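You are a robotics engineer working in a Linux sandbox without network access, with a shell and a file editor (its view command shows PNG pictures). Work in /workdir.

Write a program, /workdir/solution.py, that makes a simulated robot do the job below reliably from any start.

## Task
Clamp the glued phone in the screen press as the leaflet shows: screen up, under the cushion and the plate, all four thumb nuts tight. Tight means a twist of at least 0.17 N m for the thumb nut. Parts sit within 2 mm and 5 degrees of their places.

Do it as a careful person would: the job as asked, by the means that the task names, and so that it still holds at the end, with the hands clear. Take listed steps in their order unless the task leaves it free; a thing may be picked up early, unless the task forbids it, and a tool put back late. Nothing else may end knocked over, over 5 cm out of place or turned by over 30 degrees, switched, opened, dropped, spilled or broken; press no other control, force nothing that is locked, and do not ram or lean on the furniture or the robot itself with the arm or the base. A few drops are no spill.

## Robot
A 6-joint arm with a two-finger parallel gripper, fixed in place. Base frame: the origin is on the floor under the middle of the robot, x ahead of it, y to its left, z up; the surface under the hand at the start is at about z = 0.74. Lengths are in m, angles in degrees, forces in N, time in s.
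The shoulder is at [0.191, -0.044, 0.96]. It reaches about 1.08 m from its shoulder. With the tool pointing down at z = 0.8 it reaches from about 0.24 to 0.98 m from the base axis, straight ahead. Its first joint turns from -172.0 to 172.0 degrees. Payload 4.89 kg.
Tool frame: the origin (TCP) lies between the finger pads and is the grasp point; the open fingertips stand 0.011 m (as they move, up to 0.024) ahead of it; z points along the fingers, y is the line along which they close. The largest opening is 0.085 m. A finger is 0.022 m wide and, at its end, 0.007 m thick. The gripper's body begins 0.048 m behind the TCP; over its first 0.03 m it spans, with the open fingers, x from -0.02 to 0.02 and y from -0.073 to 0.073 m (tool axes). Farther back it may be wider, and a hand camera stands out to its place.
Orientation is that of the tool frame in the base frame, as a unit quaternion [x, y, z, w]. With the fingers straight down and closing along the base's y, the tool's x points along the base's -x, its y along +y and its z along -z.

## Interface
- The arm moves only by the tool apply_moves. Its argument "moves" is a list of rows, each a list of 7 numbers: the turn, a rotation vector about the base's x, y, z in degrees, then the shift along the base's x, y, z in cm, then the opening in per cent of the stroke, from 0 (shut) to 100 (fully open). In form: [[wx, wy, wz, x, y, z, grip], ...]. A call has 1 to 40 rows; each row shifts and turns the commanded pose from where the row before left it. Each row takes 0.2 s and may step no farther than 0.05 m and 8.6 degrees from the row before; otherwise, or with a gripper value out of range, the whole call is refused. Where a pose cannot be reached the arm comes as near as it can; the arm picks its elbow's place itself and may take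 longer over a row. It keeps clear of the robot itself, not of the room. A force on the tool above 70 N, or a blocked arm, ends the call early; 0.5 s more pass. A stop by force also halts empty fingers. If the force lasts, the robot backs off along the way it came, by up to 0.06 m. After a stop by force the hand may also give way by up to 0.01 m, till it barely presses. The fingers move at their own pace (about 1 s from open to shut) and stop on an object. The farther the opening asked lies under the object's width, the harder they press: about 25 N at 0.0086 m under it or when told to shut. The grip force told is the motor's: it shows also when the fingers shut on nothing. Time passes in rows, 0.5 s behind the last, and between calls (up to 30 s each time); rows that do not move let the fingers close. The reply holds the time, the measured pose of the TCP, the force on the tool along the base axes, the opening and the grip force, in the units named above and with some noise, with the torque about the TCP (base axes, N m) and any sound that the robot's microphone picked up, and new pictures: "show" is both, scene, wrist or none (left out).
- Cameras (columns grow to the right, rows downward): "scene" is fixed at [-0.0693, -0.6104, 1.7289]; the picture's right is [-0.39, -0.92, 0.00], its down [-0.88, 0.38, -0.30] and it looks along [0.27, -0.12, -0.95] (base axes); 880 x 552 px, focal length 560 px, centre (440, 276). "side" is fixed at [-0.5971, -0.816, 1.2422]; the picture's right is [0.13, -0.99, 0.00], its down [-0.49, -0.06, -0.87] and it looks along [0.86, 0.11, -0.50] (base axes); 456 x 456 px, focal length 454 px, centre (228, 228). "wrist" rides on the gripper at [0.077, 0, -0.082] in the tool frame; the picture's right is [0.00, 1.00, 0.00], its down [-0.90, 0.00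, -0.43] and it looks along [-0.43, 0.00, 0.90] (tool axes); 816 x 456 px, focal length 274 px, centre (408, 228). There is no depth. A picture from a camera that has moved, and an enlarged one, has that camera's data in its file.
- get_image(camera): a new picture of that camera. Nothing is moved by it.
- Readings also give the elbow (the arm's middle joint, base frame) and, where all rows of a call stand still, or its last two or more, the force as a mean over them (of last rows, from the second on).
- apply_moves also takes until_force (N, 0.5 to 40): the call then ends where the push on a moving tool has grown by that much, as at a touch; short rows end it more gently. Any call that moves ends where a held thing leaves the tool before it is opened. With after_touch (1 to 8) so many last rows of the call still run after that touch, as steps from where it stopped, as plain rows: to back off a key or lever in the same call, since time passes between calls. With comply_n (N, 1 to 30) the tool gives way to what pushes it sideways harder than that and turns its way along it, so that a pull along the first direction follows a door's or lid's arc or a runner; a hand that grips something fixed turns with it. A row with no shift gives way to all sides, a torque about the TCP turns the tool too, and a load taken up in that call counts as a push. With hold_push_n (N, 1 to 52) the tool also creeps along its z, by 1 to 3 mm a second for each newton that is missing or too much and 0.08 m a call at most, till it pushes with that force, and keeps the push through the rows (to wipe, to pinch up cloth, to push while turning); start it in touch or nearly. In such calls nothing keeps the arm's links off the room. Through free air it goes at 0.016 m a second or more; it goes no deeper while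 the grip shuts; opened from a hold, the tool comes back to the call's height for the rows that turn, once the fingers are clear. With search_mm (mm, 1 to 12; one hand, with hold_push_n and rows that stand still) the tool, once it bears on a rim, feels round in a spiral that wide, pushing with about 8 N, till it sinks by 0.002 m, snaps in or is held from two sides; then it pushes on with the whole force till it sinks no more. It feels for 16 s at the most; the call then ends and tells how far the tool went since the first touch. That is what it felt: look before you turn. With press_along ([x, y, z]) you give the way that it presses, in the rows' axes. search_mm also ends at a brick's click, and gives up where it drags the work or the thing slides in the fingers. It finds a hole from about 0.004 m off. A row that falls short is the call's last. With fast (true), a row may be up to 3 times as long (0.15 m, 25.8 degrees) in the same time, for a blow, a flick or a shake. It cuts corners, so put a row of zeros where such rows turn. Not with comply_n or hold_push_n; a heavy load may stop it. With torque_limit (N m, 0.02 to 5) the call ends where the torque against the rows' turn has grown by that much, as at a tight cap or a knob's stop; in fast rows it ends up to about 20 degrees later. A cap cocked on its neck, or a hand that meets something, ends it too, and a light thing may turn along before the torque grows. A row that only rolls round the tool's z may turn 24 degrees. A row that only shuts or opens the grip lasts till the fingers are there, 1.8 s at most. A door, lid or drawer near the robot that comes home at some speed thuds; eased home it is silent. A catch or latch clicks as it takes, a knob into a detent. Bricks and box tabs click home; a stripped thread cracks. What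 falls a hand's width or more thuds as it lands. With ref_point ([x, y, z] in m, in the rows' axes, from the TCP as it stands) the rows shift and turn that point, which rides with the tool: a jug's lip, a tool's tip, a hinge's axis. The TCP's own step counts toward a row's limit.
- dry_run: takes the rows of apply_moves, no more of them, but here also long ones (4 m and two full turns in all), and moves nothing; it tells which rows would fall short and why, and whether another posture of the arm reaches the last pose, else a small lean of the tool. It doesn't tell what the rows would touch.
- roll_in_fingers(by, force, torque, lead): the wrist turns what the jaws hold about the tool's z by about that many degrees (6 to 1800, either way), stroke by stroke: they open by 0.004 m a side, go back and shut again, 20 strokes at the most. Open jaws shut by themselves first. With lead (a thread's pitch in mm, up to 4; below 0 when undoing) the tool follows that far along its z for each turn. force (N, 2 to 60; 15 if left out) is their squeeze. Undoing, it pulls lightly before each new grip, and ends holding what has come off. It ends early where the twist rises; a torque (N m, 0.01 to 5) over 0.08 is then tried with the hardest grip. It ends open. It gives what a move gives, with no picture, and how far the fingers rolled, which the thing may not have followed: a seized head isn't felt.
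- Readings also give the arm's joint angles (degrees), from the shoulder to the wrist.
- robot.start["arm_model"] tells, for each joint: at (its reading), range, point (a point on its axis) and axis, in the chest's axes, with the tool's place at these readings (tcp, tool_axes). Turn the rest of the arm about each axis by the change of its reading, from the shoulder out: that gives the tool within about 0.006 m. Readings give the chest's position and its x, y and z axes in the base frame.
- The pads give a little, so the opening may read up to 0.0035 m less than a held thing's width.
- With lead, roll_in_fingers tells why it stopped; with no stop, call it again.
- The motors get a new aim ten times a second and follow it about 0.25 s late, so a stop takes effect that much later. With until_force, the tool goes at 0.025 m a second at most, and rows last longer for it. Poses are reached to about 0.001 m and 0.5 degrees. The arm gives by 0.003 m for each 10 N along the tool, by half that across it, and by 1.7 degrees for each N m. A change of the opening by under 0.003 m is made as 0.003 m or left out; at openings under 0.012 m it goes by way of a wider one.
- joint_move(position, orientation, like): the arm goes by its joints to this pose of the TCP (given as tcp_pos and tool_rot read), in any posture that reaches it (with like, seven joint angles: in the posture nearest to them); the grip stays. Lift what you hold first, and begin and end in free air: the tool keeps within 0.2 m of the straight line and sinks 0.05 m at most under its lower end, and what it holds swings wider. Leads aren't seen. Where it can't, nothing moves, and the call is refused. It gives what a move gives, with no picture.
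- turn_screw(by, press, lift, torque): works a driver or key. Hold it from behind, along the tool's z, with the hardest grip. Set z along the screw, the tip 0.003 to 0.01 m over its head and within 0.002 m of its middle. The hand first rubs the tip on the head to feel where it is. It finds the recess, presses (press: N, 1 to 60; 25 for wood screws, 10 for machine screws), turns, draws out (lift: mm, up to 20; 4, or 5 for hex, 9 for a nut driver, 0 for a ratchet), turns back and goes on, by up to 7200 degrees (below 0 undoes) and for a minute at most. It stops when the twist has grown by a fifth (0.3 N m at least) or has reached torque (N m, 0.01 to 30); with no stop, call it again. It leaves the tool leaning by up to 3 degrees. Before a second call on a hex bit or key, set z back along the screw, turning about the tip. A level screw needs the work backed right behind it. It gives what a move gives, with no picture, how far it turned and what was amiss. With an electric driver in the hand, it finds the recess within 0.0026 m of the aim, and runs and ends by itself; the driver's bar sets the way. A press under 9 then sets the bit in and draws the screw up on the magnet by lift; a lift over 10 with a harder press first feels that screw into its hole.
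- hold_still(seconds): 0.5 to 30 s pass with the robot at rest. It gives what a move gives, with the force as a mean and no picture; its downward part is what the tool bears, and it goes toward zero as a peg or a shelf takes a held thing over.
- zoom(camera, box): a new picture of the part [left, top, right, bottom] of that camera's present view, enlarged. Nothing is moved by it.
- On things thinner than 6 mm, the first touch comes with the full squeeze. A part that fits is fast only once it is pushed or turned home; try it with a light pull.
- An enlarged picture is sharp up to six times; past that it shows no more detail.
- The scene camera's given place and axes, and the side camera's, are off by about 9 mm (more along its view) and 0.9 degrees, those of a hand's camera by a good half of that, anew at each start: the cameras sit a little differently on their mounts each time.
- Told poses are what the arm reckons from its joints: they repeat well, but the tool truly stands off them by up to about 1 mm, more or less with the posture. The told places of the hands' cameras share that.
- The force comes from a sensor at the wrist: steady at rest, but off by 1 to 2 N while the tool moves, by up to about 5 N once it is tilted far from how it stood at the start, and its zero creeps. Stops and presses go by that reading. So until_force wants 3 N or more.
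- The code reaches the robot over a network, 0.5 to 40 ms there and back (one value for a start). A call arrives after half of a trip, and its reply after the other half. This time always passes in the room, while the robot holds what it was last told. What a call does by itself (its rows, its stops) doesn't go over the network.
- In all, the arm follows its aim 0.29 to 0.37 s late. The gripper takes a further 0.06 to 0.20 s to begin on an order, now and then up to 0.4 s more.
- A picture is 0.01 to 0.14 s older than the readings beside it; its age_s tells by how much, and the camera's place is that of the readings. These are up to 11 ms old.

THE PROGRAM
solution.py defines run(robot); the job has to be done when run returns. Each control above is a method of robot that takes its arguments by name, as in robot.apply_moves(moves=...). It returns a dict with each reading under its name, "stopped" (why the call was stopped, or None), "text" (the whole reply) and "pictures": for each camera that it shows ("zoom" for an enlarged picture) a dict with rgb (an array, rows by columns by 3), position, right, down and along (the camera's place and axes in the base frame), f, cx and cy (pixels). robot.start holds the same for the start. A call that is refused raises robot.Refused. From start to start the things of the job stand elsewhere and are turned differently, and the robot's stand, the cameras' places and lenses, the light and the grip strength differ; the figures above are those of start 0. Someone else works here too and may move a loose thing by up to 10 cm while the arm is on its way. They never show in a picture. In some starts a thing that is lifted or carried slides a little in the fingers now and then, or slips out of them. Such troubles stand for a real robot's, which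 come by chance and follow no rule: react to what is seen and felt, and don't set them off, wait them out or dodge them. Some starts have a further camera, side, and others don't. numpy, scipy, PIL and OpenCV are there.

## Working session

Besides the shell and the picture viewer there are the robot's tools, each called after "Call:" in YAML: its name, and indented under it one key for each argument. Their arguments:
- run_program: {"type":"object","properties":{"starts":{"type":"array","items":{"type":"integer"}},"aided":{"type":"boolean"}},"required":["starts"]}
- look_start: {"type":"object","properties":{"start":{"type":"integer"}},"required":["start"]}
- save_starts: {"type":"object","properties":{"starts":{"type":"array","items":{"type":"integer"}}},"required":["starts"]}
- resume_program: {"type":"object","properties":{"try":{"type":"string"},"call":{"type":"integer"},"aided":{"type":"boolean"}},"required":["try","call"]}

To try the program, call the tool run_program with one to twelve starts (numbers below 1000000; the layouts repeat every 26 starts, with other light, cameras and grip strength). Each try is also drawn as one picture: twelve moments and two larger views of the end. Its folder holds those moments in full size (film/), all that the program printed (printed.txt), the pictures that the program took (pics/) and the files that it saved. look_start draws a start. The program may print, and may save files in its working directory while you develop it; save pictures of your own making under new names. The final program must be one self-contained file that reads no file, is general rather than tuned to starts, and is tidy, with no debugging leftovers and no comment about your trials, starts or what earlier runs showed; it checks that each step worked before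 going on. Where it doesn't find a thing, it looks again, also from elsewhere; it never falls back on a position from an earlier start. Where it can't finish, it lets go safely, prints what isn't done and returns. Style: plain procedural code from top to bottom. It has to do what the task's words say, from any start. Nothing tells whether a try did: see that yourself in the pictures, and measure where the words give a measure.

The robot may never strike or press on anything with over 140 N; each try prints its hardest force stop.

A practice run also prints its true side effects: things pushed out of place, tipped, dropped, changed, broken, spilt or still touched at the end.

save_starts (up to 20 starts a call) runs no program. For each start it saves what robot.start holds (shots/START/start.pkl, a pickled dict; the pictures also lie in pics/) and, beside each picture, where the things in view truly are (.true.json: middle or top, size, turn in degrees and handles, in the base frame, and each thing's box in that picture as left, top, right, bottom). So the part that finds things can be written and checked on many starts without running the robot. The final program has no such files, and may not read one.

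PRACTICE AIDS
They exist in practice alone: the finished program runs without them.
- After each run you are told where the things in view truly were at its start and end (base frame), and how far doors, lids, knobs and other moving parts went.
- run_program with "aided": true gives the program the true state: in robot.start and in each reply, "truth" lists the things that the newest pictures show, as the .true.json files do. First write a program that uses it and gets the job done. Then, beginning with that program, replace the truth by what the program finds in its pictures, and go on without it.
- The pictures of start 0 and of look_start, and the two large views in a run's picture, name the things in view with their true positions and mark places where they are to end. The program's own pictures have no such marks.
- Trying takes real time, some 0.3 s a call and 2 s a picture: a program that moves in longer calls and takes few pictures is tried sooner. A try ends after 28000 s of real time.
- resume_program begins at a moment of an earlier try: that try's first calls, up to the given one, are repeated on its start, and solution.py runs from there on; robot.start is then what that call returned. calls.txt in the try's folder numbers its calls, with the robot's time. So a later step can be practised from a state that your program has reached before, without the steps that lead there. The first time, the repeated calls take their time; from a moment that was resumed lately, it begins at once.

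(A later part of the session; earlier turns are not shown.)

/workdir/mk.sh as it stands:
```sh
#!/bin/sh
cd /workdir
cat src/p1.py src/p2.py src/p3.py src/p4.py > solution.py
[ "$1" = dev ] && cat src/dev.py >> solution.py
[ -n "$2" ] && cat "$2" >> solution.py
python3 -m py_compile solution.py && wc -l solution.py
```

```bash
cd /workdir && for d in runs/022_*; do grep -E "^ *[0-9.]+ +(pick|drag_nearer) |!! (pick|drag|place) |until_force.*w 0.07|held " $d/log.txt | cut -c1-130 | awk -v d=$d '/pick|drag/ && !/!!/ {p=$0; t=$0; sub(/.* t/,"",t); sub(/\).*/,"",t); show=(t+0>3)} show{print d, $0} /held|!!/{show=0}' | sed 's/runs.022_//; s/  */ /g; s/\[\[.*//' ; done | cut -c1-150
```

```text
start10 78.3 pick phone (0.8179,0.0687,0.7491 y3.4 t13.3) 
start10 85.1 send 11 {'until_force': 4.0} (0.8071,0.0735,0.7718 y-176.9 t13.2) F [0.3, 0.5, 0.4] w 0.0732 
start10 90.3 held (-0.0115,-0.0001,0.0262 y-0.3 t1.8) w 0.0592
start10 130.3 drag_nearer cushion (0.8178,-0.1053,0.7520 y0.7 t14.0)
start10 154.9 pick cushion (0.7708,-0.1006,0.7496 y15.1 t7.8) 
start10 162.0 send 10 {'until_force': 4.0} (0.7799,-0.0991,0.7739 y14.9 t7.6) F [0.1, 0.0, 3.3] w 0.0724 
start10 170.9 held (-0.0131,-0.0001,0.0235 y-0.3 t1.1) w 0.0572
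start10 197.3 pick cushion (0.8309,0.0175,0.7821 y177.1 t12.6) 
start10 206.8 send 10 {'until_force': 4.0} (0.8295,0.0140,0.8026 y177.1 t12.7) F [-0.1, 0.3, 0.8] w 0.072 
start10 212.0 held (0.0013,-0.0002,0.0209 y-0.1 t0.6) w 0.0572
start10 318.5 pick plate (0.7952,-0.0508,0.7865 y174.2 t22.3) 
start10 337.0 held (-0.0011,-0.0003,0.0384 y-0.7 t2.3) w 0.018
start10 352.2 pick plate (0.8076,0.0977,0.7479 y173.4 t9.4) 
start10 370.7 held (-0.0019,0.0001,0.0365 y-0.5 t4.0) w 0.018
start13 81.2 pick phone (0.5596,-0.5534,0.7479 y142.4 t12.1) 
start13 88.4 send 10 {'until_force': 4.0} (0.5571,-0.5576,0.7702 y-37.4 t11.8) F [0.3, 0.2, 0.0] w 0.0731 
start13 93.7 held (-0.0014,0.0003,0.0243 y0.1 t0.7) w 0.0588
start13 142.4 pick cushion (0.6240,-0.3954,0.7500 y152.0 t9.6) 
start13 149.1 send 10 {'until_force': 4.0} (0.6373,-0.3981,0.7702 y151.8 t9.7) F [0.3, 0.3, 0.1] w 0.0721 
start13 154.1 held (0.0110,0.0004,0.0228 y-0.2 t0.1) w 0.057
start13 188.6 pick cushion (0.5264,-0.5335,0.7481 y154.8 t12.3) 
start13 192.5 !! pick Mishap('the cushion is no longer where it was seen')
start13 269.9 pick plate (0.5877,-0.5077,0.7865 y150.1 t7.3) 
start13 286.4 held (-0.0006,0.0006,0.0361 y-0.1 t0.2) w 0.0178
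start13 316.5 pick plate (0.6198,-0.4464,0.7922 y155.0 t13.9) 
start13 333.7 held (-0.0000,0.0006,0.0370 y-0.0 t0.6) w 0.0178
start14 143.5 pick phone (0.4642,0.3130,0.7491 y9.1 t12.4) 
start14 152.0 send 11 {'until_force': 4.0} (0.4536,0.3059,0.7684 y-170.8 t13.4) F [-0.2, -1.0, -0.2] w 0.0732 
start14 157.1 held (-0.0117,-0.0001,0.0220 y-0.1 t0.1) w 0.0588
start14 216.4 drag_nearer cushion (0.4383,0.4993,0.7384 y6.9 t3.6)
start14 311.7 pick cushion (0.4918,0.3162,0.7504 y27.0 t10.3) 
start14 318.5 send 10 {'until_force': 4.0} (0.4814,0.3063,0.7713 y-152.7 t10.3) F [-0.1, -0.8, -0.5] w 0.072 
start14 324.0 held (-0.0126,-0.0000,0.0233 y0.3 t0.6) w 0.0572
start14 371.2 pick plate (0.4696,0.4293,0.7880 y11.0 t14.9) 
start14 388.9 held (0.0018,0.0002,0.0423 y-0.0 t3.6) w 0.018
start14 435.0 pick plate (0.4791,0.3209,0.7706 y7.0 t34.7) 
start14 454.0 held (0.0003,-0.0004,0.0396 y-0.0 t0.3) w 0.018
start16 163.5 pick cushion (0.4548,-0.5982,0.7749 y78.4 t35.2) 
start16 170.6 send 10 {'until_force': 4.0} (0.4708,-0.5822,0.7912 y-101.6 t35.0) F [-1.1, -0.1, 1.1] w 0.0725 
start16 176.2 held (0.0123,-0.0005,0.0249 y0.1 t0.6) w 0.0568
start16 319.5 pick plate (0.4383,-0.5558,0.7912 y77.6 t13.5) 
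start16 336.1 held (0.0003,-0.0003,0.0363 y-0.1 t0.3) w 0.0179
start16 374.4 pick plate (0.4343,-0.5587,0.7905 y81.1 t13.6) 
start16 387.0 held (0.0012,-0.0004,0.0380 y0.1 t0.5) w 0.0179
start17 125.4 pick phone (0.5057,-0.4309,0.7474 y81.2 t11.5) 
start17 133.5 send 11 {'until_force': 4.0} (0.4995,-0.4422,0.7687 y81.4 t11.3) F [0.6, -0.9, 1.1] w 0.0733 
start17 139.0 held (0.0120,0.0001,0.0221 y0.4 t0.2) w 0.0592
start17 518.1 drag_nearer cushion (0.5402,-0.4673,0.7663 y86.4 t66.3)
start17 544.7 pick cushion (0.5277,-0.4663,0.7518 y81.5 t16.4) 
start17 551.7 send 10 {'until_force': 4.0} (0.5210,-0.4659,0.7736 y81.3 t16.5) F [0.8, -0.9, 2.2] w 0.072 
start17 557.2 held (-0.0000,-0.0000,0.0231 y-0.2 t0.5) w 0.0571
start17 572.5 pick cushion (0.6233,-0.4627,0.7821 y88.3 t13.3) 
start17 579.1 send 10 {'until_force': 4.0} (0.6195,-0.4595,0.8032 y-91.5 t13.3) F [0.6, -0.6, 2.1] w 0.0725 
start17 584.2 held (0.0003,-0.0000,0.0215 y0.2 t0.2) w 0.0571
start17 650.2 pick plate (0.6798,-0.4523,0.7710 y88.8 t28.9) 
start17 672.9 held (0.0001,-0.0000,0.0386 y0.1 t4.3) w 0.0181
start17 720.0 pick plate (0.6753,-0.4294,0.7672 y76.0 t29.3) 
start17 734.0 held (0.0003,-0.0002,0.0460 y-0.0 t0.4) w 0.0181
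start2 99.7 pick phone (0.6300,-0.4881,0.7505 y-2.3 t3.2) 
start2 107.3 !! pick Mishap('the phone is no longer where it was seen')
start2 363.4 pick plate (0.6129,-0.4984,0.7693 y9.4 t31.4) 
start2 376.9 held (-0.0003,0.0003,0.0402 y-0.2 t0.2) w 0.018
start2 413.2 pick plate (0.6167,-0.4376,0.7923 y170.5 t13.8) 
start2 430.1 held (0.0004,0.0002,0.0381 y-0.1 t0.1) w 0.018
start22 79.2 pick phone (0.6006,-0.4981,0.7491 y-4.6 t9.7) 
start22 91.8 send 11 {'until_force': 4.0} (0.6002,-0.5051,0.7709 y-4.7 t16.4) F [1.2, 0.1, -0.5] w 0.0732 
start22 96.9 held (-0.0006,-0.0005,0.0247 y0.0 t0.4) w 0.0592
start22 163.5 pick cushion (0.6143,-0.5134,0.7480 y163.3 t11.8) 
start22 170.2 send 10 {'until_force': 4.0} (0.6253,-0.5214,0.7689 y-16.8 t11.6) F [1.2, 0.3, 0.4] w 0.0724 
start22 175.5 held (-0.0130,-0.0005,0.0225 y0.7 t0.5) w 0.0568
start22 206.4 pick cushion (0.6323,-0.3984,0.7813 y168.4 t28.4) 
start22 213.2 send 10 {'until_force': 4.0} (0.6300,-0.4100,0.8035 y168.4 t28.4) F [2.2, 0.7, -1.8] w 0.0724 
start22 218.4 held (0.0001,-0.0005,0.0256 y0.2 t0.4) w 0.0568
start22 285.6 pick plate (0.6170,-0.4893,0.7761 y174.7 t39.5) 
start22 305.2 held (-0.0003,-0.0007,0.0393 y-0.2 t4.3) w 0.018
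start22 323.4 pick plate (0.6392,-0.5172,0.7665 y-9.9 t28.1) 
start22 337.5 held (0.0003,-0.0009,0.0395 y0.3 t0.7) w 0.018
start25 80.7 pick phone (0.5431,0.3975,0.7487 y95.1 t17.5) 
start25 87.8 send 11 {'until_force': 4.0} (0.5366,0.3984,0.7702 y95.0 t17.6) F [0.0, 0.3, 0.7] w 0.0732 
start25 93.2 held (-0.0001,-0.0003,0.0225 y-0.0 t0.1) w 0.0588
start25 141.4 pick cushion (0.5610,0.3667,0.7752 y100.1 t34.0) 
start25 148.8 send 10 {'until_force': 4.0} (0.5466,0.3838,0.7909 y-80.2 t34.0) F [1.2, 0.8, 0.9] w 0.0721 
start25 154.7 held (0.0121,-0.0002,0.0248 y-0.3 t0.3) w 0.0572
start25 188.4 pick cushion (0.6766,0.3787,0.7536 y99.7 t25.4) 
start25 195.7 send 10 {'until_force': 4.0} (0.6874,0.3793,0.7748 y-80.5 t25.3) F [-0.4, -0.4, 0.8] w 0.0721 
start25 201.3 held (0.0004,-0.0002,0.0236 y-0.0 t0.6) w 0.0568
start25 254.1 pick plate (0.7298,0.3844,0.7524 y100.2 t8.7) 
start25 268.4 held (0.0013,0.0007,0.0371 y0.3 t2.0) w 0.018
start25 346.4 pick plate (0.6821,0.4117,0.7711 y80.4 t34.9) 
start25 366.1 held (0.0007,0.0010,0.0419 y0.5 t2.5) w 0.018
start3 80.4 pick phone (0.5029,-0.4612,0.7498 y138.7 t12.8) 
start3 87.1 send 11 {'until_force': 4.0} (0.5060,-0.4563,0.7709 y-41.5 t12.7) F [-0.5, -0.2, 0.5] w 0.0733 
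start3 92.2 held (0.0005,-0.0000,0.0222 y0.0 t0.4) w 0.0592
start3 160.4 pick cushion (0.4782,-0.4621,0.7561 y141.8 t33.4) 
start3 167.7 send 10 {'until_force': 4.0} (0.4874,-0.4512,0.7771 y-38.3 t33.6) F [-0.7, -0.1, 0.5] w 0.0723 
start3 173.5 held (-0.0003,-0.0003,0.0249 y-0.1 t0.6) w 0.0563
start3 203.8 pick cushion (0.4189,-0.6053,0.7479 y140.3 t10.3) 
start3 210.5 send 10 {'until_force': 4.0} (0.4258,-0.6167,0.7693 y140.3 t10.4) F [0.3, 0.0, 0.1] w 0.0723 
start3 215.6 held (0.0125,-0.0003,0.0239 y0.0 t0.1) w 0.057
start3 303.2 pick plate (0.5245,-0.4582,0.7678 y153.3 t29.6) 
start3 316.4 held (0.0003,-0.0002,0.0389 y0.1 t0.3) w 0.0179
start4 82.9 pick phone (0.7254,-0.0031,0.7497 y36.4 t15.0) 
start4 90.3 send 11 {'until_force': 4.0} (0.7291,-0.0076,0.7721 y36.3 t14.9) F [-1.5, -0.2, 0.5] w 0.0731 
start4 95.7 held (-0.0006,-0.0006,0.0233 y-0.3 t0.5) w 0.0592
start4 171.7 pick cushion (0.6711,0.1016,0.7799 y36.2 t31.5) 
start4 179.2 send 10 {'until_force': 4.0} (0.6503,0.1003,0.7977 y36.4 t31.8) F [3.1, 1.3, -1.9] w 0.0724 
start4 184.8 held (0.0115,-0.0005,0.0244 y0.2 t0.6) w 0.057
start4 214.9 pick cushion (0.7193,0.0134,0.7573 y40.3 t35.1) 
start4 224.3 send 10 {'until_force': 4.0} (0.7299,0.0020,0.7789 y-139.3 t35.0) F [-3.0, -0.4, 1.0] w 0.0724 
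start4 226.6 !! pick Mishap("the fingers didn't close on the cushion")
start4 242.6 pick cushion (0.7137,0.0185,0.7558 y39.4 t35.1) 
start4 252.0 send 10 {'until_force': 4.0} (0.7241,0.0053,0.7813 y39.2 t37.0) F [-2.9, -0.1, 0.8] w 0.0724 
start4 254.6 !! pick Mishap("the fingers didn't close on the cushion")
start4 270.2 pick cushion (0.7053,0.0275,0.7687 y39.8 t37.7) 
start4 279.6 send 11 {'until_force': 4.0} (0.7151,0.0149,0.7896 y-140.4 t37.7) F [-3.3, -0.6, 0.9] w 0.0721 
start4 281.7 !! pick Mishap("the fingers didn't close on the cushion")
start4 313.8 pick cushion (0.6989,0.0363,0.7721 y41.0 t7.1) 
start4 320.6 send 10 {'until_force': 4.0} (0.6973,0.0383,0.7944 y-139.2 t7.3) F [0.4, -0.1, 0.1] w 0.0724 
start4 326.0 held (0.0003,-0.0003,0.0219 y0.1 t0.5) w 0.057
start4 622.0 pick plate (0.7444,-0.0085,0.7670 y39.4 t17.4) 
start4 632.5 !! pick Mishap('the plate is no longer where it was seen')
start4 1585.4 pick plate (0.7297,0.0088,0.7776 y37.8 t39.2) 
start4 1605.7 held (-0.0004,-0.0006,0.0409 y-0.1 t0.5) w 0.0178
start7 80.8 pick phone (0.6209,-0.4579,0.7846 y13.7 t9.1) 
start7 96.6 send 11 {'until_force': 4.0} (0.6190,-0.4595,0.7934 y12.9 t1.2) F [-0.4, 0.0, 0.4] w 0.0732 
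start7 102.0 held (-0.0013,-0.0001,0.0224 y-0.2 t0.4) w 0.0588
start7 152.7 pick cushion (0.6173,-0.4863,0.7728 y9.5 t43.1) 
start7 162.3 send 10 {'until_force': 4.0} (0.6083,-0.5064,0.7931 y-170.9 t43.1) F [-1.7, 0.3, 0.3] w 0.0725 
start7 164.1 !! pick Mishap("the fingers didn't close on the cushion")
start7 194.4 pick cushion (0.6148,-0.4687,0.7711 y7.1 t4.8) 
start7 200.7 send 10 {'until_force': 4.0} (0.6022,-0.4679,0.7916 y-173.0 t4.7) F [0.7, 0.1, 0.0] w 0.0725 
start7 206.0 held (-0.0127,-0.0002,0.0221 y-0.1 t0.4) w 0.0569
start7 223.2 pick cushion (0.6189,-0.5066,0.7576 y-171.7 t36.7) 
start7 230.8 send 10 {'until_force': 4.0} (0.6221,-0.5229,0.7782 y8.2 t36.4) F [-1.2, 0.4, 0.5] w 0.0725 
start7 232.9 !! pick Mishap("the fingers didn't close on the cushion")
start7 246.7 pick cushion (0.6174,-0.4976,0.7643 y8.0 t37.0) 
start7 255.1 send 11 {'until_force': 4.0} (0.6202,-0.5134,0.7844 y-172.2 t36.9) F [-0.7, 0.2, 0.0] w 0.0715 
start7 260.7 held (0.0005,-0.0002,0.0254 y-0.1 t0.4) w 0.0569
start7 308.3 pick plate (0.5864,-0.4113,0.7806 y11.1 t27.4) 
start7 327.1 held (-0.0011,-0.0000,0.0382 y-0.4 t3.5) w 0.018
start7 416.4 pick plate (0.5908,-0.3826,0.7750 y9.3 t28.9) 
start7 439.4 held (0.0001,0.0000,0.0397 y0.1 t0.4) w 0.018
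start9 83.4 pick phone (0.8080,0.1252,0.7717 y-40.0 t20.6) 
start9 96.5 send 11 {'until_force': 4.0} (0.8091,0.1355,0.7991 y140.0 t25.1) F [-0.6, 0.0, 0.6] w 0.0733 
start9 99.4 send 1 {} (0.8109,0.1371,0.8049 y140.1 t24.7) F [0.5, 1.4, 1.3] w 0.0 stopped in row 1: the held thing left the tool;
start9 135.2 pick phone (0.7904,0.1085,0.7756 y144.7 t22.6) 
start9 146.4 send 11 {'until_force': 4.0} (0.7904,0.1132,0.7997 y144.9 t22.4) F [-0.1, 0.6, 0.4] w 0.073 
start9 152.1 held (-0.0108,-0.0001,0.0224 y-0.1 t0.2) w 0.0589
start9 217.2 pick cushion (0.7092,0.0104,0.7480 y128.6 t14.3) 
start9 224.2 send 10 {'until_force': 4.0} (0.6986,0.0156,0.7713 y-51.2 t14.4) F [-0.3, -0.1, 0.9] w 0.0723 
start9 229.6 held (0.0124,-0.0002,0.0240 y-0.3 t0.3) w 0.057
start9 260.7 pick cushion (0.8357,0.1020,0.7481 y137.6 t15.5) 
start9 265.2 !! pick Mishap('the cushion is no longer where it was seen')
start9 363.9 pick plate (0.6919,-0.0102,0.7665 y141.5 t17.2) 
start9 377.4 held (-0.0006,-0.0003,0.0344 y0.0 t0.0) w 0.0179
start9 442.6 pick plate (0.8512,0.1316,0.7472 y134.8 t7.3) 
start9 455.9 held (-0.0002,-0.0004,0.0367 y-0.1 t0.4) w 0.0179
```

```bash
cd /workdir && ./mk.sh dev stress2.py
```

```text
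1651 solution.py
```

Call:
run_program:
  starts: [3,4,17,1,8,12,15,18,19,21,23,24]

```text
start 3: the program ran to its end; ended at 378 s after 198 calls; force stops 0; side effects: none; picture: runs/023_start3/film.png
truly, at the start (base frame, m): press base middle [0.459, -0.523, 0.767], turned -35.0 degrees; glued phone middle [0.468, -0.725, 0.745], turned -168.0 degrees; press cushion middle [0.712, -0.612, 0.744], turned 133.0 degrees; press plate middle [0.56, -0.235, 0.756], turned -175.0 degrees; thumb nut middle [0.765, -0.51, 0.747], turned -58.0 degrees; thumb nut middle [0.786, -0.269, 0.747], turned 159.0 degrees; thumb nut middle [0.701, -0.381, 0.747], turned -100.0 degrees; thumb nut middle [0.553, -0.39, 0.747], turned 112.0 degrees
truly, at the end (base frame, m): press base middle [0.459, -0.523, 0.767], turned -35.0 degrees; glued phone middle [0.459, -0.524, 0.762], turned 145.0 degrees; press cushion middle [0.459, -0.523, 0.771], turned 145.0 degrees; press plate middle [0.459, -0.524, 0.792], turned 145.0 degrees; thumb nut middle [0.765, -0.51, 0.747], turned -58.0 degrees; thumb nut middle [0.786, -0.269, 0.747], turned 159.0 degrees; thumb nut middle [0.701, -0.381, 0.747], turned -100.0 degrees; thumb nut middle [0.553, -0.39, 0.747], turned 112.0 degrees
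Mishap: forced drop of the phone.
Mishap: the cushion is no longer where it was seen.
Mishap: forced drop of the cushion.
Mishap: forced drop of the cushion.
Mishap: forced drop of the plate.
Mishap: forced drop of the plate.
plate in 377.8

start 4: the program ran to its end; ended at 404 s after 198 calls; force stops 0; side effects: none; picture: runs/023_start4/film.png
truly, at the start (base frame, m): press base middle [0.683, 0.057, 0.767], turned -142.0 degrees; glued phone middle [0.83, 0.263, 0.745], turned -105.0 degrees; press cushion middle [1.004, -0.04, 0.744], turned 175.0 degrees; press plate middle [0.59, 0.271, 0.756], turned -149.0 degrees; thumb nut middle [0.717, 0.562, 0.747], turned 152.0 degrees; thumb nut middle [0.884, 0.127, 0.747], turned 96.0 degrees; thumb nut middle [0.709, 0.391, 0.747], turned 174.0 degrees; thumb nut middle [0.919, 0.026, 0.747], turned -132.0 degrees
truly, at the end (base frame, m): press base middle [0.683, 0.057, 0.767], turned -142.0 degrees; glued phone middle [0.684, 0.057, 0.762], turned -142.0 degrees; press cushion middle [0.683, 0.057, 0.771], turned -142.0 degrees; press plate middle [0.683, 0.057, 0.792], turned -142.0 degrees; thumb nut middle [0.717, 0.562, 0.747], turned 152.0 degrees; thumb nut middle [0.884, 0.127, 0.747], turned 96.0 degrees; thumb nut middle [0.709, 0.391, 0.747], turned 174.0 degrees; thumb nut middle [0.919, 0.026, 0.747], turned -132.0 degrees
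Mishap: forced drop of the phone.
Mishap: forced drop of the cushion.
Mishap: forced drop of the cushion.
Mishap: forced drop of the plate.
Mishap: forced drop of the plate.
plate in 403.9

start 17: the program ran to its end; ended at 475 s after 234 calls; force stops 0; side effects: none; picture: runs/023_start17/film.png
truly, at the start (base frame, m): press base middle [0.595, -0.45, 0.767], turned -90.0 degrees; glued phone middle [0.472, -0.636, 0.745], turned -16.0 degrees; press cushion middle [0.735, -0.641, 0.744], turned 111.0 degrees; press plate middle [0.647, -0.211, 0.756], turned -90.0 degrees; thumb nut middle [0.505, -0.256, 0.747], turned -70.0 degrees; thumb nut middle [0.474, -0.363, 0.747], turned 162.0 degrees; thumb nut middle [0.773, -0.354, 0.747], turned 92.0 degrees; thumb nut middle [0.696, -0.358, 0.747], turned -13.0 degrees
truly, at the end (base frame, m): press base middle [0.595, -0.45, 0.767], turned -90.0 degrees; glued phone middle [0.595, -0.45, 0.762], turned -90.0 degrees; press cushion middle [0.595, -0.45, 0.771], turned 90.0 degrees; press plate middle [0.595, -0.45, 0.792], turned -90.0 degrees; thumb nut middle [0.505, -0.256, 0.747], turned -70.0 degrees; thumb nut middle [0.474, -0.363, 0.747], turned 162.0 degrees; thumb nut middle [0.773, -0.354, 0.747], turned 92.0 degrees; thumb nut middle [0.696, -0.358, 0.747], turned -13.0 degrees; leaflet middle [0.927, -0.46, 0.873], turned -85.0 degrees
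Mishap: the phone is no longer where it was seen.
Mishap: forced drop of the phone.
Mishap: forced drop of the cushion.
Mishap: forced drop of the cushion.
Mishap: forced drop of the plate.
Mishap: forced drop of the plate.
plate in 474.7

start 1: the program ran to its end; ended at 652 s after 239 calls; force stops 0; side effects: none; picture: runs/023_start1/film.png
truly, at the start (base frame, m): press base middle [0.111, -0.688, 0.767], turned 65.0 degrees; glued phone middle [-0.06, -0.835, 0.745], turned -102.0 degrees; press cushion middle [0.095, -0.94, 0.744], turned -154.0 degrees; press plate middle [0.221, -0.475, 0.756], turned 173.0 degrees; thumb nut middle [0.181, -0.821, 0.747], turned 16.0 degrees; thumb nut middle [0.341, -0.713, 0.747], turned -130.0 degrees; thumb nut middle [0.27, -0.819, 0.747], turned 62.0 degrees; thumb nut middle [0.312, -0.852, 0.747], turned 48.0 degrees
truly, at the end (base frame, m): press base middle [0.111, -0.688, 0.767], turned 65.0 degrees; glued phone middle [0.034, -0.65, 0.753], turned -97.0 degrees; press cushion middle [0.095, -0.94, 0.744], turned -154.0 degrees; press plate middle [0.221, -0.475, 0.756], turned 173.0 degrees; thumb nut middle [0.181, -0.821, 0.747], turned 16.0 degrees; thumb nut middle [0.341, -0.713, 0.747], turned -130.0 degrees; thumb nut middle [0.27, -0.819, 0.747], turned 62.0 degrees; thumb nut middle [0.312, -0.852, 0.747], turned 48.0 degrees
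Mishap: forced drop of the phone.
Mishap: the arm doesn't reach a pose.
Mishap: the arm doesn't reach a pose.
Mishap: the arm doesn't reach a pose.
Mishap: the arm doesn't reach a pose.
Mishap: the arm doesn't reach a pose.
Mishap: the arm doesn't reach a pose.
Mishap: the phone is no longer where it was seen.
Mishap: the arm doesn't reach a pose.
Mishap: the arm doesn't reach a pose.
Giving up: it failed ten times.
The hand couldn't be lifted away: the arm doesn't reach a pose.
Not done: phone, cushion, plate, nuts put on, nuts tightened.
sim 652s real 941s pics 57

start 8: the program ran to its end; ended at 494 s after 236 calls; force stops 0; side effects: none; picture: runs/023_start8/film.png
truly, at the start (base frame, m): press base middle [0.346, -0.739, 0.767], turned -58.0 degrees; glued phone middle [-0.08, -0.809, 0.745], turned 11.0 degrees; press cushion middle [0.097, -0.867, 0.744], turned -59.0 degrees; press plate middle [0.114, -0.648, 0.756], turned -173.0 degrees; thumb nut middle [0.218, -0.767, 0.747], turned -126.0 degrees; thumb nut middle [0.447, -0.601, 0.747], turned 131.0 degrees; thumb nut middle [0.274, -0.89, 0.747], turned 144.0 degrees; thumb nut middle [0.189, -0.854, 0.747], turned 43.0 degrees
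truly, at the end (base frame, m): press base middle [0.346, -0.739, 0.767], turned -58.0 degrees; glued phone middle [0.346, -0.739, 0.762], turned -58.0 degrees; press cushion middle [0.345, -0.739, 0.771], turned -58.0 degrees; press plate middle [0.345, -0.739, 0.792], turned 121.0 degrees; thumb nut middle [0.218, -0.767, 0.747], turned -126.0 degrees; thumb nut middle [0.447, -0.601, 0.747], turned 131.0 degrees; thumb nut middle [0.273, -0.89, 0.747], turned 144.0 degrees; thumb nut middle [0.189, -0.854, 0.747], turned 43.0 degrees; leaflet middle [0.388, -1.027, 0.873], turned -137.0 degrees; new screen middle [0.511, -0.496, 0.756], turned -135.0 degrees; small parts mat middle [0.481, -0.466, 0.746], turned -135.0 degrees; new keypad middle [0.451, -0.437, 0.757], turned -135.0 degrees
Mishap: forced drop of the phone.
Mishap: the phone slipped out of the fingers.
Mishap: the cushion is no longer where it was seen.
Mishap: the cushion slipped out of the fingers.
Mishap: forced drop of the cushion.
Mishap: the fingers didn't close on the cushion.
Mishap: forced drop of the plate.
Mishap: forced drop of the plate.
plate in 494.0

start 12: the program ran to its end; ended at 416 s after 203 calls; force stops 0; side effects: none; picture: runs/023_start12/film.png
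truly, at the start (base frame, m): press base middle [0.536, -0.253, 0.767], turned -82.0 degrees; glued phone middle [0.829, -0.321, 0.745], turned 169.0 degrees; press cushion middle [0.68, -0.434, 0.744], turned 162.0 degrees; press plate middle [0.874, -0.107, 0.756], turned 58.0 degrees; thumb nut middle [0.719, -0.284, 0.747], turned -57.0 degrees; thumb nut middle [0.691, -0.168, 0.747], turned 77.0 degrees; thumb nut middle [0.984, 0.0, 0.747], turned -101.0 degrees; thumb nut middle [0.99, -0.204, 0.747], turned -126.0 degrees
truly, at the end (base frame, m): press base middle [0.536, -0.252, 0.767], turned -80.0 degrees; glued phone middle [0.536, -0.252, 0.762], turned 100.0 degrees; press cushion middle [0.535, -0.252, 0.771], turned 100.0 degrees; press plate middle [0.536, -0.252, 0.792], turned 100.0 degrees; thumb nut middle [0.719, -0.284, 0.747], turned -58.0 degrees; thumb nut middle [0.692, -0.167, 0.747], turned 77.0 degrees; thumb nut middle [0.984, 0.0, 0.747], turned -101.0 degrees; thumb nut middle [0.99, -0.204, 0.747], turned -126.0 degrees
Mishap: the phone slipped out of the fingers.
Mishap: forced drop of the phone.
Mishap: forced drop of the cushion.
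Mishap: forced drop of the cushion.
Mishap: forced drop of the plate.
Mishap: forced drop of the plate.
plate in 416.3

start 15: the program ran to its end; ended at 549 s after 274 calls; force stops 0; side effects: none; picture: runs/023_start15/film.png
truly, at the start (base frame, m): press base middle [0.468, 0.39, 0.767], turned -178.0 degrees; glued phone middle [0.593, 0.224, 0.745], turned 145.0 degrees; press cushion middle [0.746, 0.252, 0.744], turned -102.0 degrees; press plate middle [0.62, 0.557, 0.756], turned -93.0 degrees; thumb nut middle [0.716, 0.524, 0.747], turned 26.0 degrees; thumb nut middle [0.778, 0.636, 0.747], turned -144.0 degrees; thumb nut middle [0.732, 0.462, 0.747], turned 28.0 degrees; thumb nut middle [0.63, 0.407, 0.747], turned -131.0 degrees
truly, at the end (base frame, m): press base middle [0.468, 0.39, 0.767], turned -178.0 degrees; glued phone middle [0.456, 0.281, 0.745], turned 179.0 degrees; press cushion middle [0.746, 0.252, 0.744], turned -102.0 degrees; press plate middle [0.62, 0.557, 0.756], turned -93.0 degrees; thumb nut middle [0.716, 0.524, 0.747], turned 26.0 degrees; thumb nut middle [0.778, 0.636, 0.747], turned -144.0 degrees; thumb nut middle [0.732, 0.462, 0.747], turned 28.0 degrees; thumb nut middle [0.63, 0.407, 0.747], turned -131.0 degrees; leaflet middle [0.925, 0.334, 0.873], turned -86.0 degrees; frame glue carton middle [0.975, -0.01, 0.78], turned -96.0 degrees
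Mishap: forced drop of the phone.
Mishap: the phone can't be found.
Mishap: the phone can't be found.
Mishap: the phone can't be found.
Mishap: the phone can't be found.
Mishap: the phone can't be found.
Mishap: the phone can't be found.
Mishap: the phone can't be found.
Mishap: the phone can't be found.
Mishap: the phone can't be found.
Giving up: it failed ten times.
Not done: phone, cushion, plate, nuts put on, nuts tightened.
sim 549s real 894s pics 77

start 18: the program ran to its end; ended at 602 s after 299 calls; force stops 1, the hardest at 70 N; side effects: none; picture: runs/023_start18/film.png
truly, at the start (base frame, m): press base middle [0.487, 0.494, 0.767], turned -108.0 degrees; glued phone middle [0.536, 0.743, 0.745], turned -161.0 degrees; press cushion middle [0.787, 0.7, 0.744], turned 120.0 degrees; press plate middle [0.286, 0.557, 0.756], turned 174.0 degrees; thumb nut middle [0.176, 0.712, 0.747], turned -176.0 degrees; thumb nut middle [0.29, 0.751, 0.747], turned -111.0 degrees; thumb nut middle [0.373, 0.749, 0.747], turned -119.0 degrees; thumb nut middle [0.663, 0.666, 0.747], turned -35.0 degrees; new keypad middle [0.04, 0.578, 0.757], turned 0.0 degrees; small parts mat middle [0.04, 0.62, 0.746], turned 0.0 degrees; new screen middle [0.04, 0.662, 0.756], turned 0.0 degrees; worn keypad middle [-0.12, 0.594, 0.77], turned 0.0 degrees; front shell middle [-0.12, 0.62, 0.77], turned 0.0 degrees
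truly, at the end (base frame, m): press base middle [0.485, 0.495, 0.767], turned -107.0 degrees; glued phone middle [0.485, 0.495, 0.762], turned 73.0 degrees; press cushion middle [0.485, 0.495, 0.771], turned 73.0 degrees; press plate middle [0.484, 0.495, 0.792], turned -107.0 degrees; thumb nut middle [0.176, 0.712, 0.747], turned -176.0 degrees; thumb nut middle [0.29, 0.751, 0.747], turned -111.0 degrees; thumb nut middle [0.373, 0.749, 0.747], turned -119.0 degrees; thumb nut middle [0.663, 0.666, 0.747], turned -35.0 degrees; leaflet middle [0.407, 0.935, 0.873], turned 3.0 degrees
Mishap: forced drop of the phone.
Mishap: forced drop of the cushion.
Mishap: the fingers didn't close on the cushion.
Mishap: the fingers didn't close on the cushion.
Mishap: the fingers didn't close on the cushion.
Mishap: the fingers didn't close on the cushion.
Mishap: forced drop of the cushion.
Mishap: forced drop of the plate.
Mishap: forced drop of the plate.
plate in 601.9

start 19: the program ran to its end; ended at 363 s after 179 calls; force stops 0; side effects: none; picture: runs/023_start19/film.png
truly, at the start (base frame, m): press base middle [0.639, 0.496, 0.767], turned -77.0 degrees; glued phone middle [0.427, 0.265, 0.745], turned -55.0 degrees; press cushion middle [0.724, 0.255, 0.744], turned 60.0 degrees; press plate middle [0.429, 0.706, 0.756], turned -169.0 degrees; thumb nut middle [0.767, 0.478, 0.747], turned -58.0 degrees; thumb nut middle [0.614, 0.785, 0.747], turned 68.0 degrees; thumb nut middle [0.6, 0.647, 0.747], turned -172.0 degrees; thumb nut middle [0.595, 0.341, 0.747], turned -56.0 degrees
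truly, at the end (base frame, m): press base middle [0.639, 0.496, 0.767], turned -77.0 degrees; glued phone middle [0.639, 0.496, 0.762], turned -77.0 degrees; press cushion middle [0.639, 0.497, 0.771], turned 103.0 degrees; press plate middle [0.639, 0.497, 0.792], turned 103.0 degrees; thumb nut middle [0.769, 0.479, 0.747], turned -61.0 degrees; thumb nut middle [0.614, 0.785, 0.747], turned 68.0 degrees; thumb nut middle [0.6, 0.647, 0.747], turned -172.0 degrees; thumb nut middle [0.595, 0.341, 0.747], turned -56.0 degrees; leaflet middle [0.916, 0.589, 0.873], turned -84.0 degrees
Mishap: forced drop of the phone.
Mishap: forced drop of the cushion.
Mishap: forced drop of the cushion.
Mishap: forced drop of the plate.
Mishap: forced drop of the plate.
plate in 363.2

start 21: the program ran to its end; ended at 1379 s after 570 calls; force stops 1, the hardest at 70 N; side effects: none; picture: runs/023_start21/film.png
truly, at the start (base frame, m): press base middle [0.573, -0.744, 0.767], turned 52.0 degrees; glued phone middle [0.793, -0.592, 0.745], turned -101.0 degrees; press cushion middle [0.527, -0.503, 0.744], turned -31.0 degrees; press plate middle [0.759, -0.325, 0.756], turned -168.0 degrees; thumb nut middle [0.607, -0.395, 0.747], turned 157.0 degrees; thumb nut middle [0.834, -0.152, 0.747], turned 54.0 degrees; thumb nut middle [0.864, -0.2, 0.747], turned 85.0 degrees; thumb nut middle [0.696, -0.17, 0.747], turned 157.0 degrees; new keypad middle [0.678, -0.04, 0.757], turned -90.0 degrees; small parts mat middle [0.72, -0.04, 0.746], turned -90.0 degrees; new screen middle [0.762, -0.04, 0.756], turned -90.0 degrees; worn keypad middle [0.694, 0.12, 0.77], turned -90.0 degrees; front shell middle [0.72, 0.12, 0.77], turned -90.0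 degrees; cracked screen middle [0.746, 0.12, 0.769], turned -90.0 degrees
truly, at the end (base frame, m): press base middle [0.549, -0.649, 0.767], turned 10.0 degrees; glued phone middle [0.549, -0.649, 0.762], turned -170.0 degrees; press cushion middle [0.549, -0.649, 0.771], turned 10.0 degrees; press plate middle [0.548, -0.649, 0.792], turned -170.0 degrees; thumb nut middle [0.607, -0.395, 0.747], turned 157.0 degrees; thumb nut middle [0.834, -0.152, 0.747], turned 54.0 degrees; thumb nut middle [0.864, -0.2, 0.747], turned 85.0 degrees; thumb nut middle [0.696, -0.17, 0.747], turned 157.0 degrees
Mishap: forced drop of the phone.
Mishap: the phone is no longer where it was seen.
Mishap: the phone can't be gripped.
Mishap: forced drop of the cushion.
Mishap: forced drop of the cushion.
Mishap: the cushion can't be gripped.
Mishap: the cushion can't be gripped.
Mishap: forced drop of the plate.
Mishap: forced drop of the plate.
plate in 1379.2

start 23: the program ran to its end; ended at 476 s after 261 calls; force stops 0; side effects: none; picture: runs/023_start23/film.png
truly, at the start (base frame, m): press base middle [0.58, -0.42, 0.767], turned 41.0 degrees; glued phone middle [0.509, -0.646, 0.745], turned -96.0 degrees; press cushion middle [0.744, -0.714, 0.744], turned 142.0 degrees; press plate middle [0.468, -0.165, 0.756], turned -126.0 degrees; thumb nut middle [0.73, -0.24, 0.747], turned 42.0 degrees; thumb nut middle [0.684, -0.597, 0.747], turned 17.0 degrees; thumb nut middle [0.71, -0.179, 0.747], turned 179.0 degrees; thumb nut middle [0.79, -0.137, 0.747], turned 150.0 degrees
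truly, at the end (base frame, m): press base middle [0.58, -0.42, 0.767], turned 41.0 degrees; glued phone middle [0.58, -0.421, 0.762], turned -139.0 degrees; press cushion middle [0.616, -0.46, 0.762], turned -139.0 degrees; press plate middle [0.468, -0.165, 0.756], turned -126.0 degrees; thumb nut middle [0.73, -0.24, 0.747], turned 42.0 degrees; thumb nut middle [0.688, -0.582, 0.75], turned 7.0 degrees; thumb nut middle [0.71, -0.179, 0.747], turned 179.0 degrees; thumb nut middle [0.79, -0.137, 0.747], turned 150.0 degrees; leaflet middle [0.908, -0.394, 0.873], turned -84.0 degrees
Mishap: forced drop of the phone.
Mishap: the cushion slipped out of the fingers.
Mishap: forced drop of the cushion.
Mishap: forced drop of the cushion.
Mishap: the fingers didn't close on the cushion.
Mishap: the fingers didn't close on the cushion.
Mishap: the fingers didn't close on the cushion.
Mishap: the fingers didn't close on the cushion.
Mishap: the fingers didn't close on the cushion.
Mishap: the fingers didn't close on the cushion.
Mishap: the fingers didn't close on the cushion.
Giving up: it failed ten times.
Not done: cushion, plate, nuts put on, nuts tightened.
sim 476s real 714s pics 66

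start 24: the program ran to its end; ended at 1033 s after 484 calls; force stops 0; side effects: none; picture: runs/023_start24/film.png
truly, at the start (base frame, m): press base middle [0.138, -0.774, 0.767], turned -135.0 degrees; glued phone middle [-0.044, -0.744, 0.745], turned -120.0 degrees; press cushion middle [0.02, -0.878, 0.744], turned -38.0 degrees; press plate middle [0.253, -0.543, 0.756], turned -71.0 degrees; thumb nut middle [0.23, -0.851, 0.747], turned 0.0 degrees; thumb nut middle [0.484, -0.648, 0.747], turned 57.0 degrees; thumb nut middle [0.363, -0.672, 0.747], turned 72.0 degrees; thumb nut middle [0.081, -0.685, 0.747], turned 125.0 degrees; new keypad middle [0.451, -0.437, 0.757], turned -135.0 degrees; small parts mat middle [0.481, -0.467, 0.746], turned -135.0 degrees; new screen middle [0.511, -0.496, 0.756], turned -135.0 degrees; worn keypad middle [0.576, -0.335, 0.77], turned -135.0 degrees
truly, at the end (base frame, m): press base middle [0.138, -0.774, 0.767], turned -135.0 degrees; glued phone middle [0.207, -0.815, 0.753], turned -135.0 degrees; press cushion middle [0.02, -0.878, 0.744], turned -38.0 degrees; press plate middle [0.253, -0.543, 0.756], turned -71.0 degrees; thumb nut middle [0.231, -0.853, 0.747], turned 0.0 degrees; thumb nut middle [0.484, -0.648, 0.747], turned 57.0 degrees; thumb nut middle [0.363, -0.672, 0.747], turned 72.0 degrees; thumb nut middle [0.081, -0.685, 0.747], turned 125.0 degrees; leaflet middle [0.37, -1.011, 0.873], turned -125.0 degrees; new screen middle [0.511, -0.496, 0.756], turned -135.0 degrees
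Mishap: forced drop of the phone.
Mishap: the fingers met something beside the phone.
Mishap: the fingers met something beside the phone.
Mishap: the fingers met something beside the phone.
Mishap: the phone can't be gripped.
Mishap: the phone can't be gripped.
Mishap: the fingers met something beside the phone.
Mishap: the phone can't be gripped.
Mishap: the fingers met something beside the phone.
Mishap: the phone can't be gripped.
Giving up: it failed ten times.
Not done: phone, cushion, plate, nuts put on, nuts tightened.
sim 1032s real 1258s pics 115
```

```bash
cd /workdir; grep -v -E "^ *[0-9.]* *(fit|sightings)" runs/023_start1/log.txt | sed -n '/DROP phone/,$p' | cut -c1-200 | head -60; grep -B6 -A3 "70 N" runs/023_start18/log.txt runs/023_start21/log.txt -h | grep -v -E "^ *[0-9.]* *(fit|sightings)" | cut -c1-200
```

```text
   77.2      DROP phone [0.005 0.066 0.   ]
   80.0      !! place Mishap('forced drop of the phone')
   80.0    !! put_in Mishap('forced drop of the phone')
   80.0  make_safe
   81.1  look_at_press
   82.6    go (0.1096,-0.6904,0.8477 y64.8 t0.0) miss [ 0.1  0.1 -0.3] 0.23 1.5s j7 18 cl 0.043
   82.6  put_in phone
   82.6    is_seated phone
   84.5      go (0.1096,-0.6902,0.8477 y64.8 t0.0) miss [-0.  -0.1 -0.3] 0.34 1.9s j7 18 cl 0.043
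   90.7      go (0.1097,-0.6901,0.8477 y-115.1 t0.0) miss [-0.1 -0.1 -0.4] 0.33 6.2s j7 -162 cl 0.043
   90.7    <- False
   90.7    ready_press
   90.7    find phone
   96.7      go (0.0526,-0.6577,0.8477 y72.3 t0.0) miss [-0.1  0.7 -0.1] 0.2 6.0s j7 5 cl 0.013
   96.7      spot pic12 phone (0.0526,-0.6577,0.7427 y72.3 t0.0) -> (0.0354,-0.6511,0.7516 y81.9 t11.3)
   96.7    <- (0.0354,-0.6511,0.7516 y81.9 t11.3)
   96.7    drag_nearer phone (0.0354,-0.6511,0.7516 y81.9 t11.3)
   96.7      best_slide phone (0.0354,-0.6511,0.7516 y81.9 t11.3) <lambda> -> [-0.2573, -0.0971, 0.0]
  104.3      go (0.0313,-0.6516,0.8477 y-150.0 t10.0) miss [-0.   0.7  0.3] 0.35 7.6s j7 -132 cl 0.014
  108.0      go (0.0313,-0.6518,0.7983 y-150.0 t10.0) miss [ 0.6 -0.4  0.2] 0.33 1.5s j7 -132 cl 0.023
  111.7      send 25 {'until_force': 4.0} (0.0316,-0.6525,0.7871 y-149.8 t9.8) F [-0.6, -1.2, 1.7] w 0.0 stopped in row 15: the force on the tool changed by as much as was ask
  127.3      send 71 {'hold_push_n': 6, 'press_along': [0, 0, -1]} (-0.2236,-0.7485,0.7681 y-149.8 t9.8) F [0.8, 0.2, 3.3] w 0.0 
  128.6    find phone
  133.3      go (-0.2218,-0.7483,0.8477 y81.9 t0.0) miss [-0.2 -0.1  0. ] 0.47 4.7s j7 -22 cl 0.025
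  133.3      spot pic14 phone (-0.2218,-0.7483,0.7516 y81.9 t11.3) -> None
  145.5      !! find Mishap("the arm doesn't reach a pose")
  145.5    !! put_in Mishap("the arm doesn't reach a pose")
  145.5  make_safe
  146.3  put_in phone
  146.3    is_seated phone
  148.8      go (0.1093,-0.6902,0.8477 y64.8 t0.0) miss [ 0.3  0.3 -0.1] 0.59 2.5s j7 18 cl 0.043
  155.1      go (0.1098,-0.6901,0.8477 y-115.2 t0.0) miss [ 0.2  0.1 -0.2] 0.41 6.3s j7 -161 cl 0.043
  155.1    <- False
  155.1    ready_press
  155.1    find phone
  163.6      go (0.0296,-0.7006,0.8477 y95.0 t0.0) miss [ 0.5 -1.   0.4] 0.26 8.5s j7 -18 cl 0.022
  163.6      spot pic17 phone (0.0296,-0.7006,0.7427 y95.0 t0.0) -> (0.0353,-0.6514,0.7518 y82.0 t10.1)
  163.6    <- (0.0353,-0.6514,0.7518 y82.0 t10.1)
  163.6    drag_nearer phone (0.0353,-0.6514,0.7518 y82.0 t10.1)
  163.6      best_slide phone (0.0353,-0.6514,0.7518 y82.0 t10.1) <lambda> -> [-0.2572, -0.0972, 0.0]
  170.3      go (0.0313,-0.6521,0.8477 y-150.0 t10.0) miss [0.5 0.1 0.4] 0.28 6.7s j7 -132 cl 0.014
  174.0      go (0.0308,-0.6527,0.7986 y-150.0 t10.0) miss [-0.3  0.2 -0.4] 0.3 1.5s j7 -132 cl 0.023
  177.8      send 24 {'until_force': 4.0} (0.0303,-0.6527,0.7868 y-150.0 t9.8) F [-1.1, -0.9, 1.2] w 0.0 stopped in row 16: the force on the tool changed by as much as was ask
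  193.4      send 71 {'hold_push_n': 6, 'press_along': [0, 0, -1]} (-0.2244,-0.7492,0.7680 y-150.0 t10.0) F [2.5, 0.8, 6.1] w 0.0 
  194.7    find phone
  199.4      go (-0.2220,-0.7486,0.8477 y82.0 t0.0) miss [ 0.7 -0.9  0. ] 0.37 4.7s j7 -22 cl 0.025
  199.4      spot pic19 phone (-0.2220,-0.7486,0.7518 y82.0 t10.1) -> None
  212.1      !! find Mishap("the arm doesn't reach a pose")
  212.1    !! put_in Mishap("the arm doesn't reach a pose")
  212.1  make_safe
  213.0  look_at_press
  215.5    go (0.1096,-0.6907,0.8477 y64.7 t0.0) miss [ 0.6 -0.   0.3] 0.34 2.5s j7 18 cl 0.043
  215.5  put_in phone
  215.5    is_seated phone
  217.4      go (0.1100,-0.6902,0.8477 y64.8 t0.0) miss [ 0.1 -0.4  0.3] 0.28 1.9s j7 18 cl 0.043
  223.7      go (0.1099,-0.6903,0.8477 y-115.2 t0.0) miss [-0.1 -0.2  0.2] 0.17 6.3s j7 -162 cl 0.043
  223.7    <- False
  223.7    ready_press
  223.7    find phone
  232.4      go (0.0326,-0.7036,0.8477 y100.0 t0.0) miss [-1.  -0.3 -0.2] 0.16 8.7s j7 -23 cl 0.024
  309.8    <- (0.5550,0.5114,0.7598 y63.1 t42.8)
  309.8    pick cushion (0.5550,0.5114,0.7598 y63.1 t42.8) [[0 0 0] [0 0 0.012] [0 0 -0.012] [180 0 0] [180 0 0.012] [180 0 -0.012]]
  313.5      go (0.5717,0.5030,0.8454 y63.1 t42.8) miss [-0.2 -0.2  0.5] 0.3 3.7s j7 131 cl 0.123
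  314.9      go (0.5717,0.5030,0.7998 y63.1 t42.8) miss [ 0.  -0.1 -0.5] 0.4 1.4s j7 131 cl 0.077
  317.6      send 10 {'until_force': 4.0} (0.5722,0.5027,0.7793 y63.0 t42.9) F [-0.9, 0.8, 2.1] w 0.0724 
  318.7      send 1 {} (0.5742,0.5019,0.7837 y63.2 t42.5) F [-0.5, 0.3, 4.2] w 0.0372 stopped in row 1: the force on the tool passed its limit at 70 N (the 
  318.7      !! pick Mishap("the fingers didn't close on the cushion")
  318.7    !! put_in Mishap("the fingers didn't close on the cushion")
  318.7  make_safe
--
  759.0    drag_nearer cushion (0.5948,-0.7115,0.7532 y177.0 t25.2)
  759.0      best_slide cushion (0.5948,-0.7115,0.7532 y177.0 t25.2) <lambda> -> [0.1305, 0.2191, 0.0]
  765.4      go (0.5953,-0.7180,0.8448 y-80.0 t10.0) miss [-1.1  0.3  1.2] 0.44 6.4s j7 -162 cl 0.157
  768.9      go (0.5953,-0.7178,0.7983 y-80.0 t10.0) miss [-0.2 -0.4 -0.4] 0.33 1.5s j7 -161 cl 0.111
  772.0      send 24 {'until_force': 4.0} (0.5953,-0.7180,0.7893 y-80.1 t10.2) F [0.5, -1.2, 0.9] w 0.0 stopped in row 13: the force on the tool changed by as much as was ask
  775.0      send 66 {'hold_push_n': 6, 'press_along': [0, 0, -1]} (0.6114,-0.6901,0.7896 y-80.1 t10.6) F [0.8, -0.2, 0.8] w 0.0 stopped in row 13: the force on the tool passed its limit at 70 N (the
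  776.1    find cushion
  780.2      go (0.7253,-0.4924,0.8448 y177.0 t0.0) miss [-0.5 -0.2 -0.4] 0.34 4.1s j7 -43 cl 0.145
```

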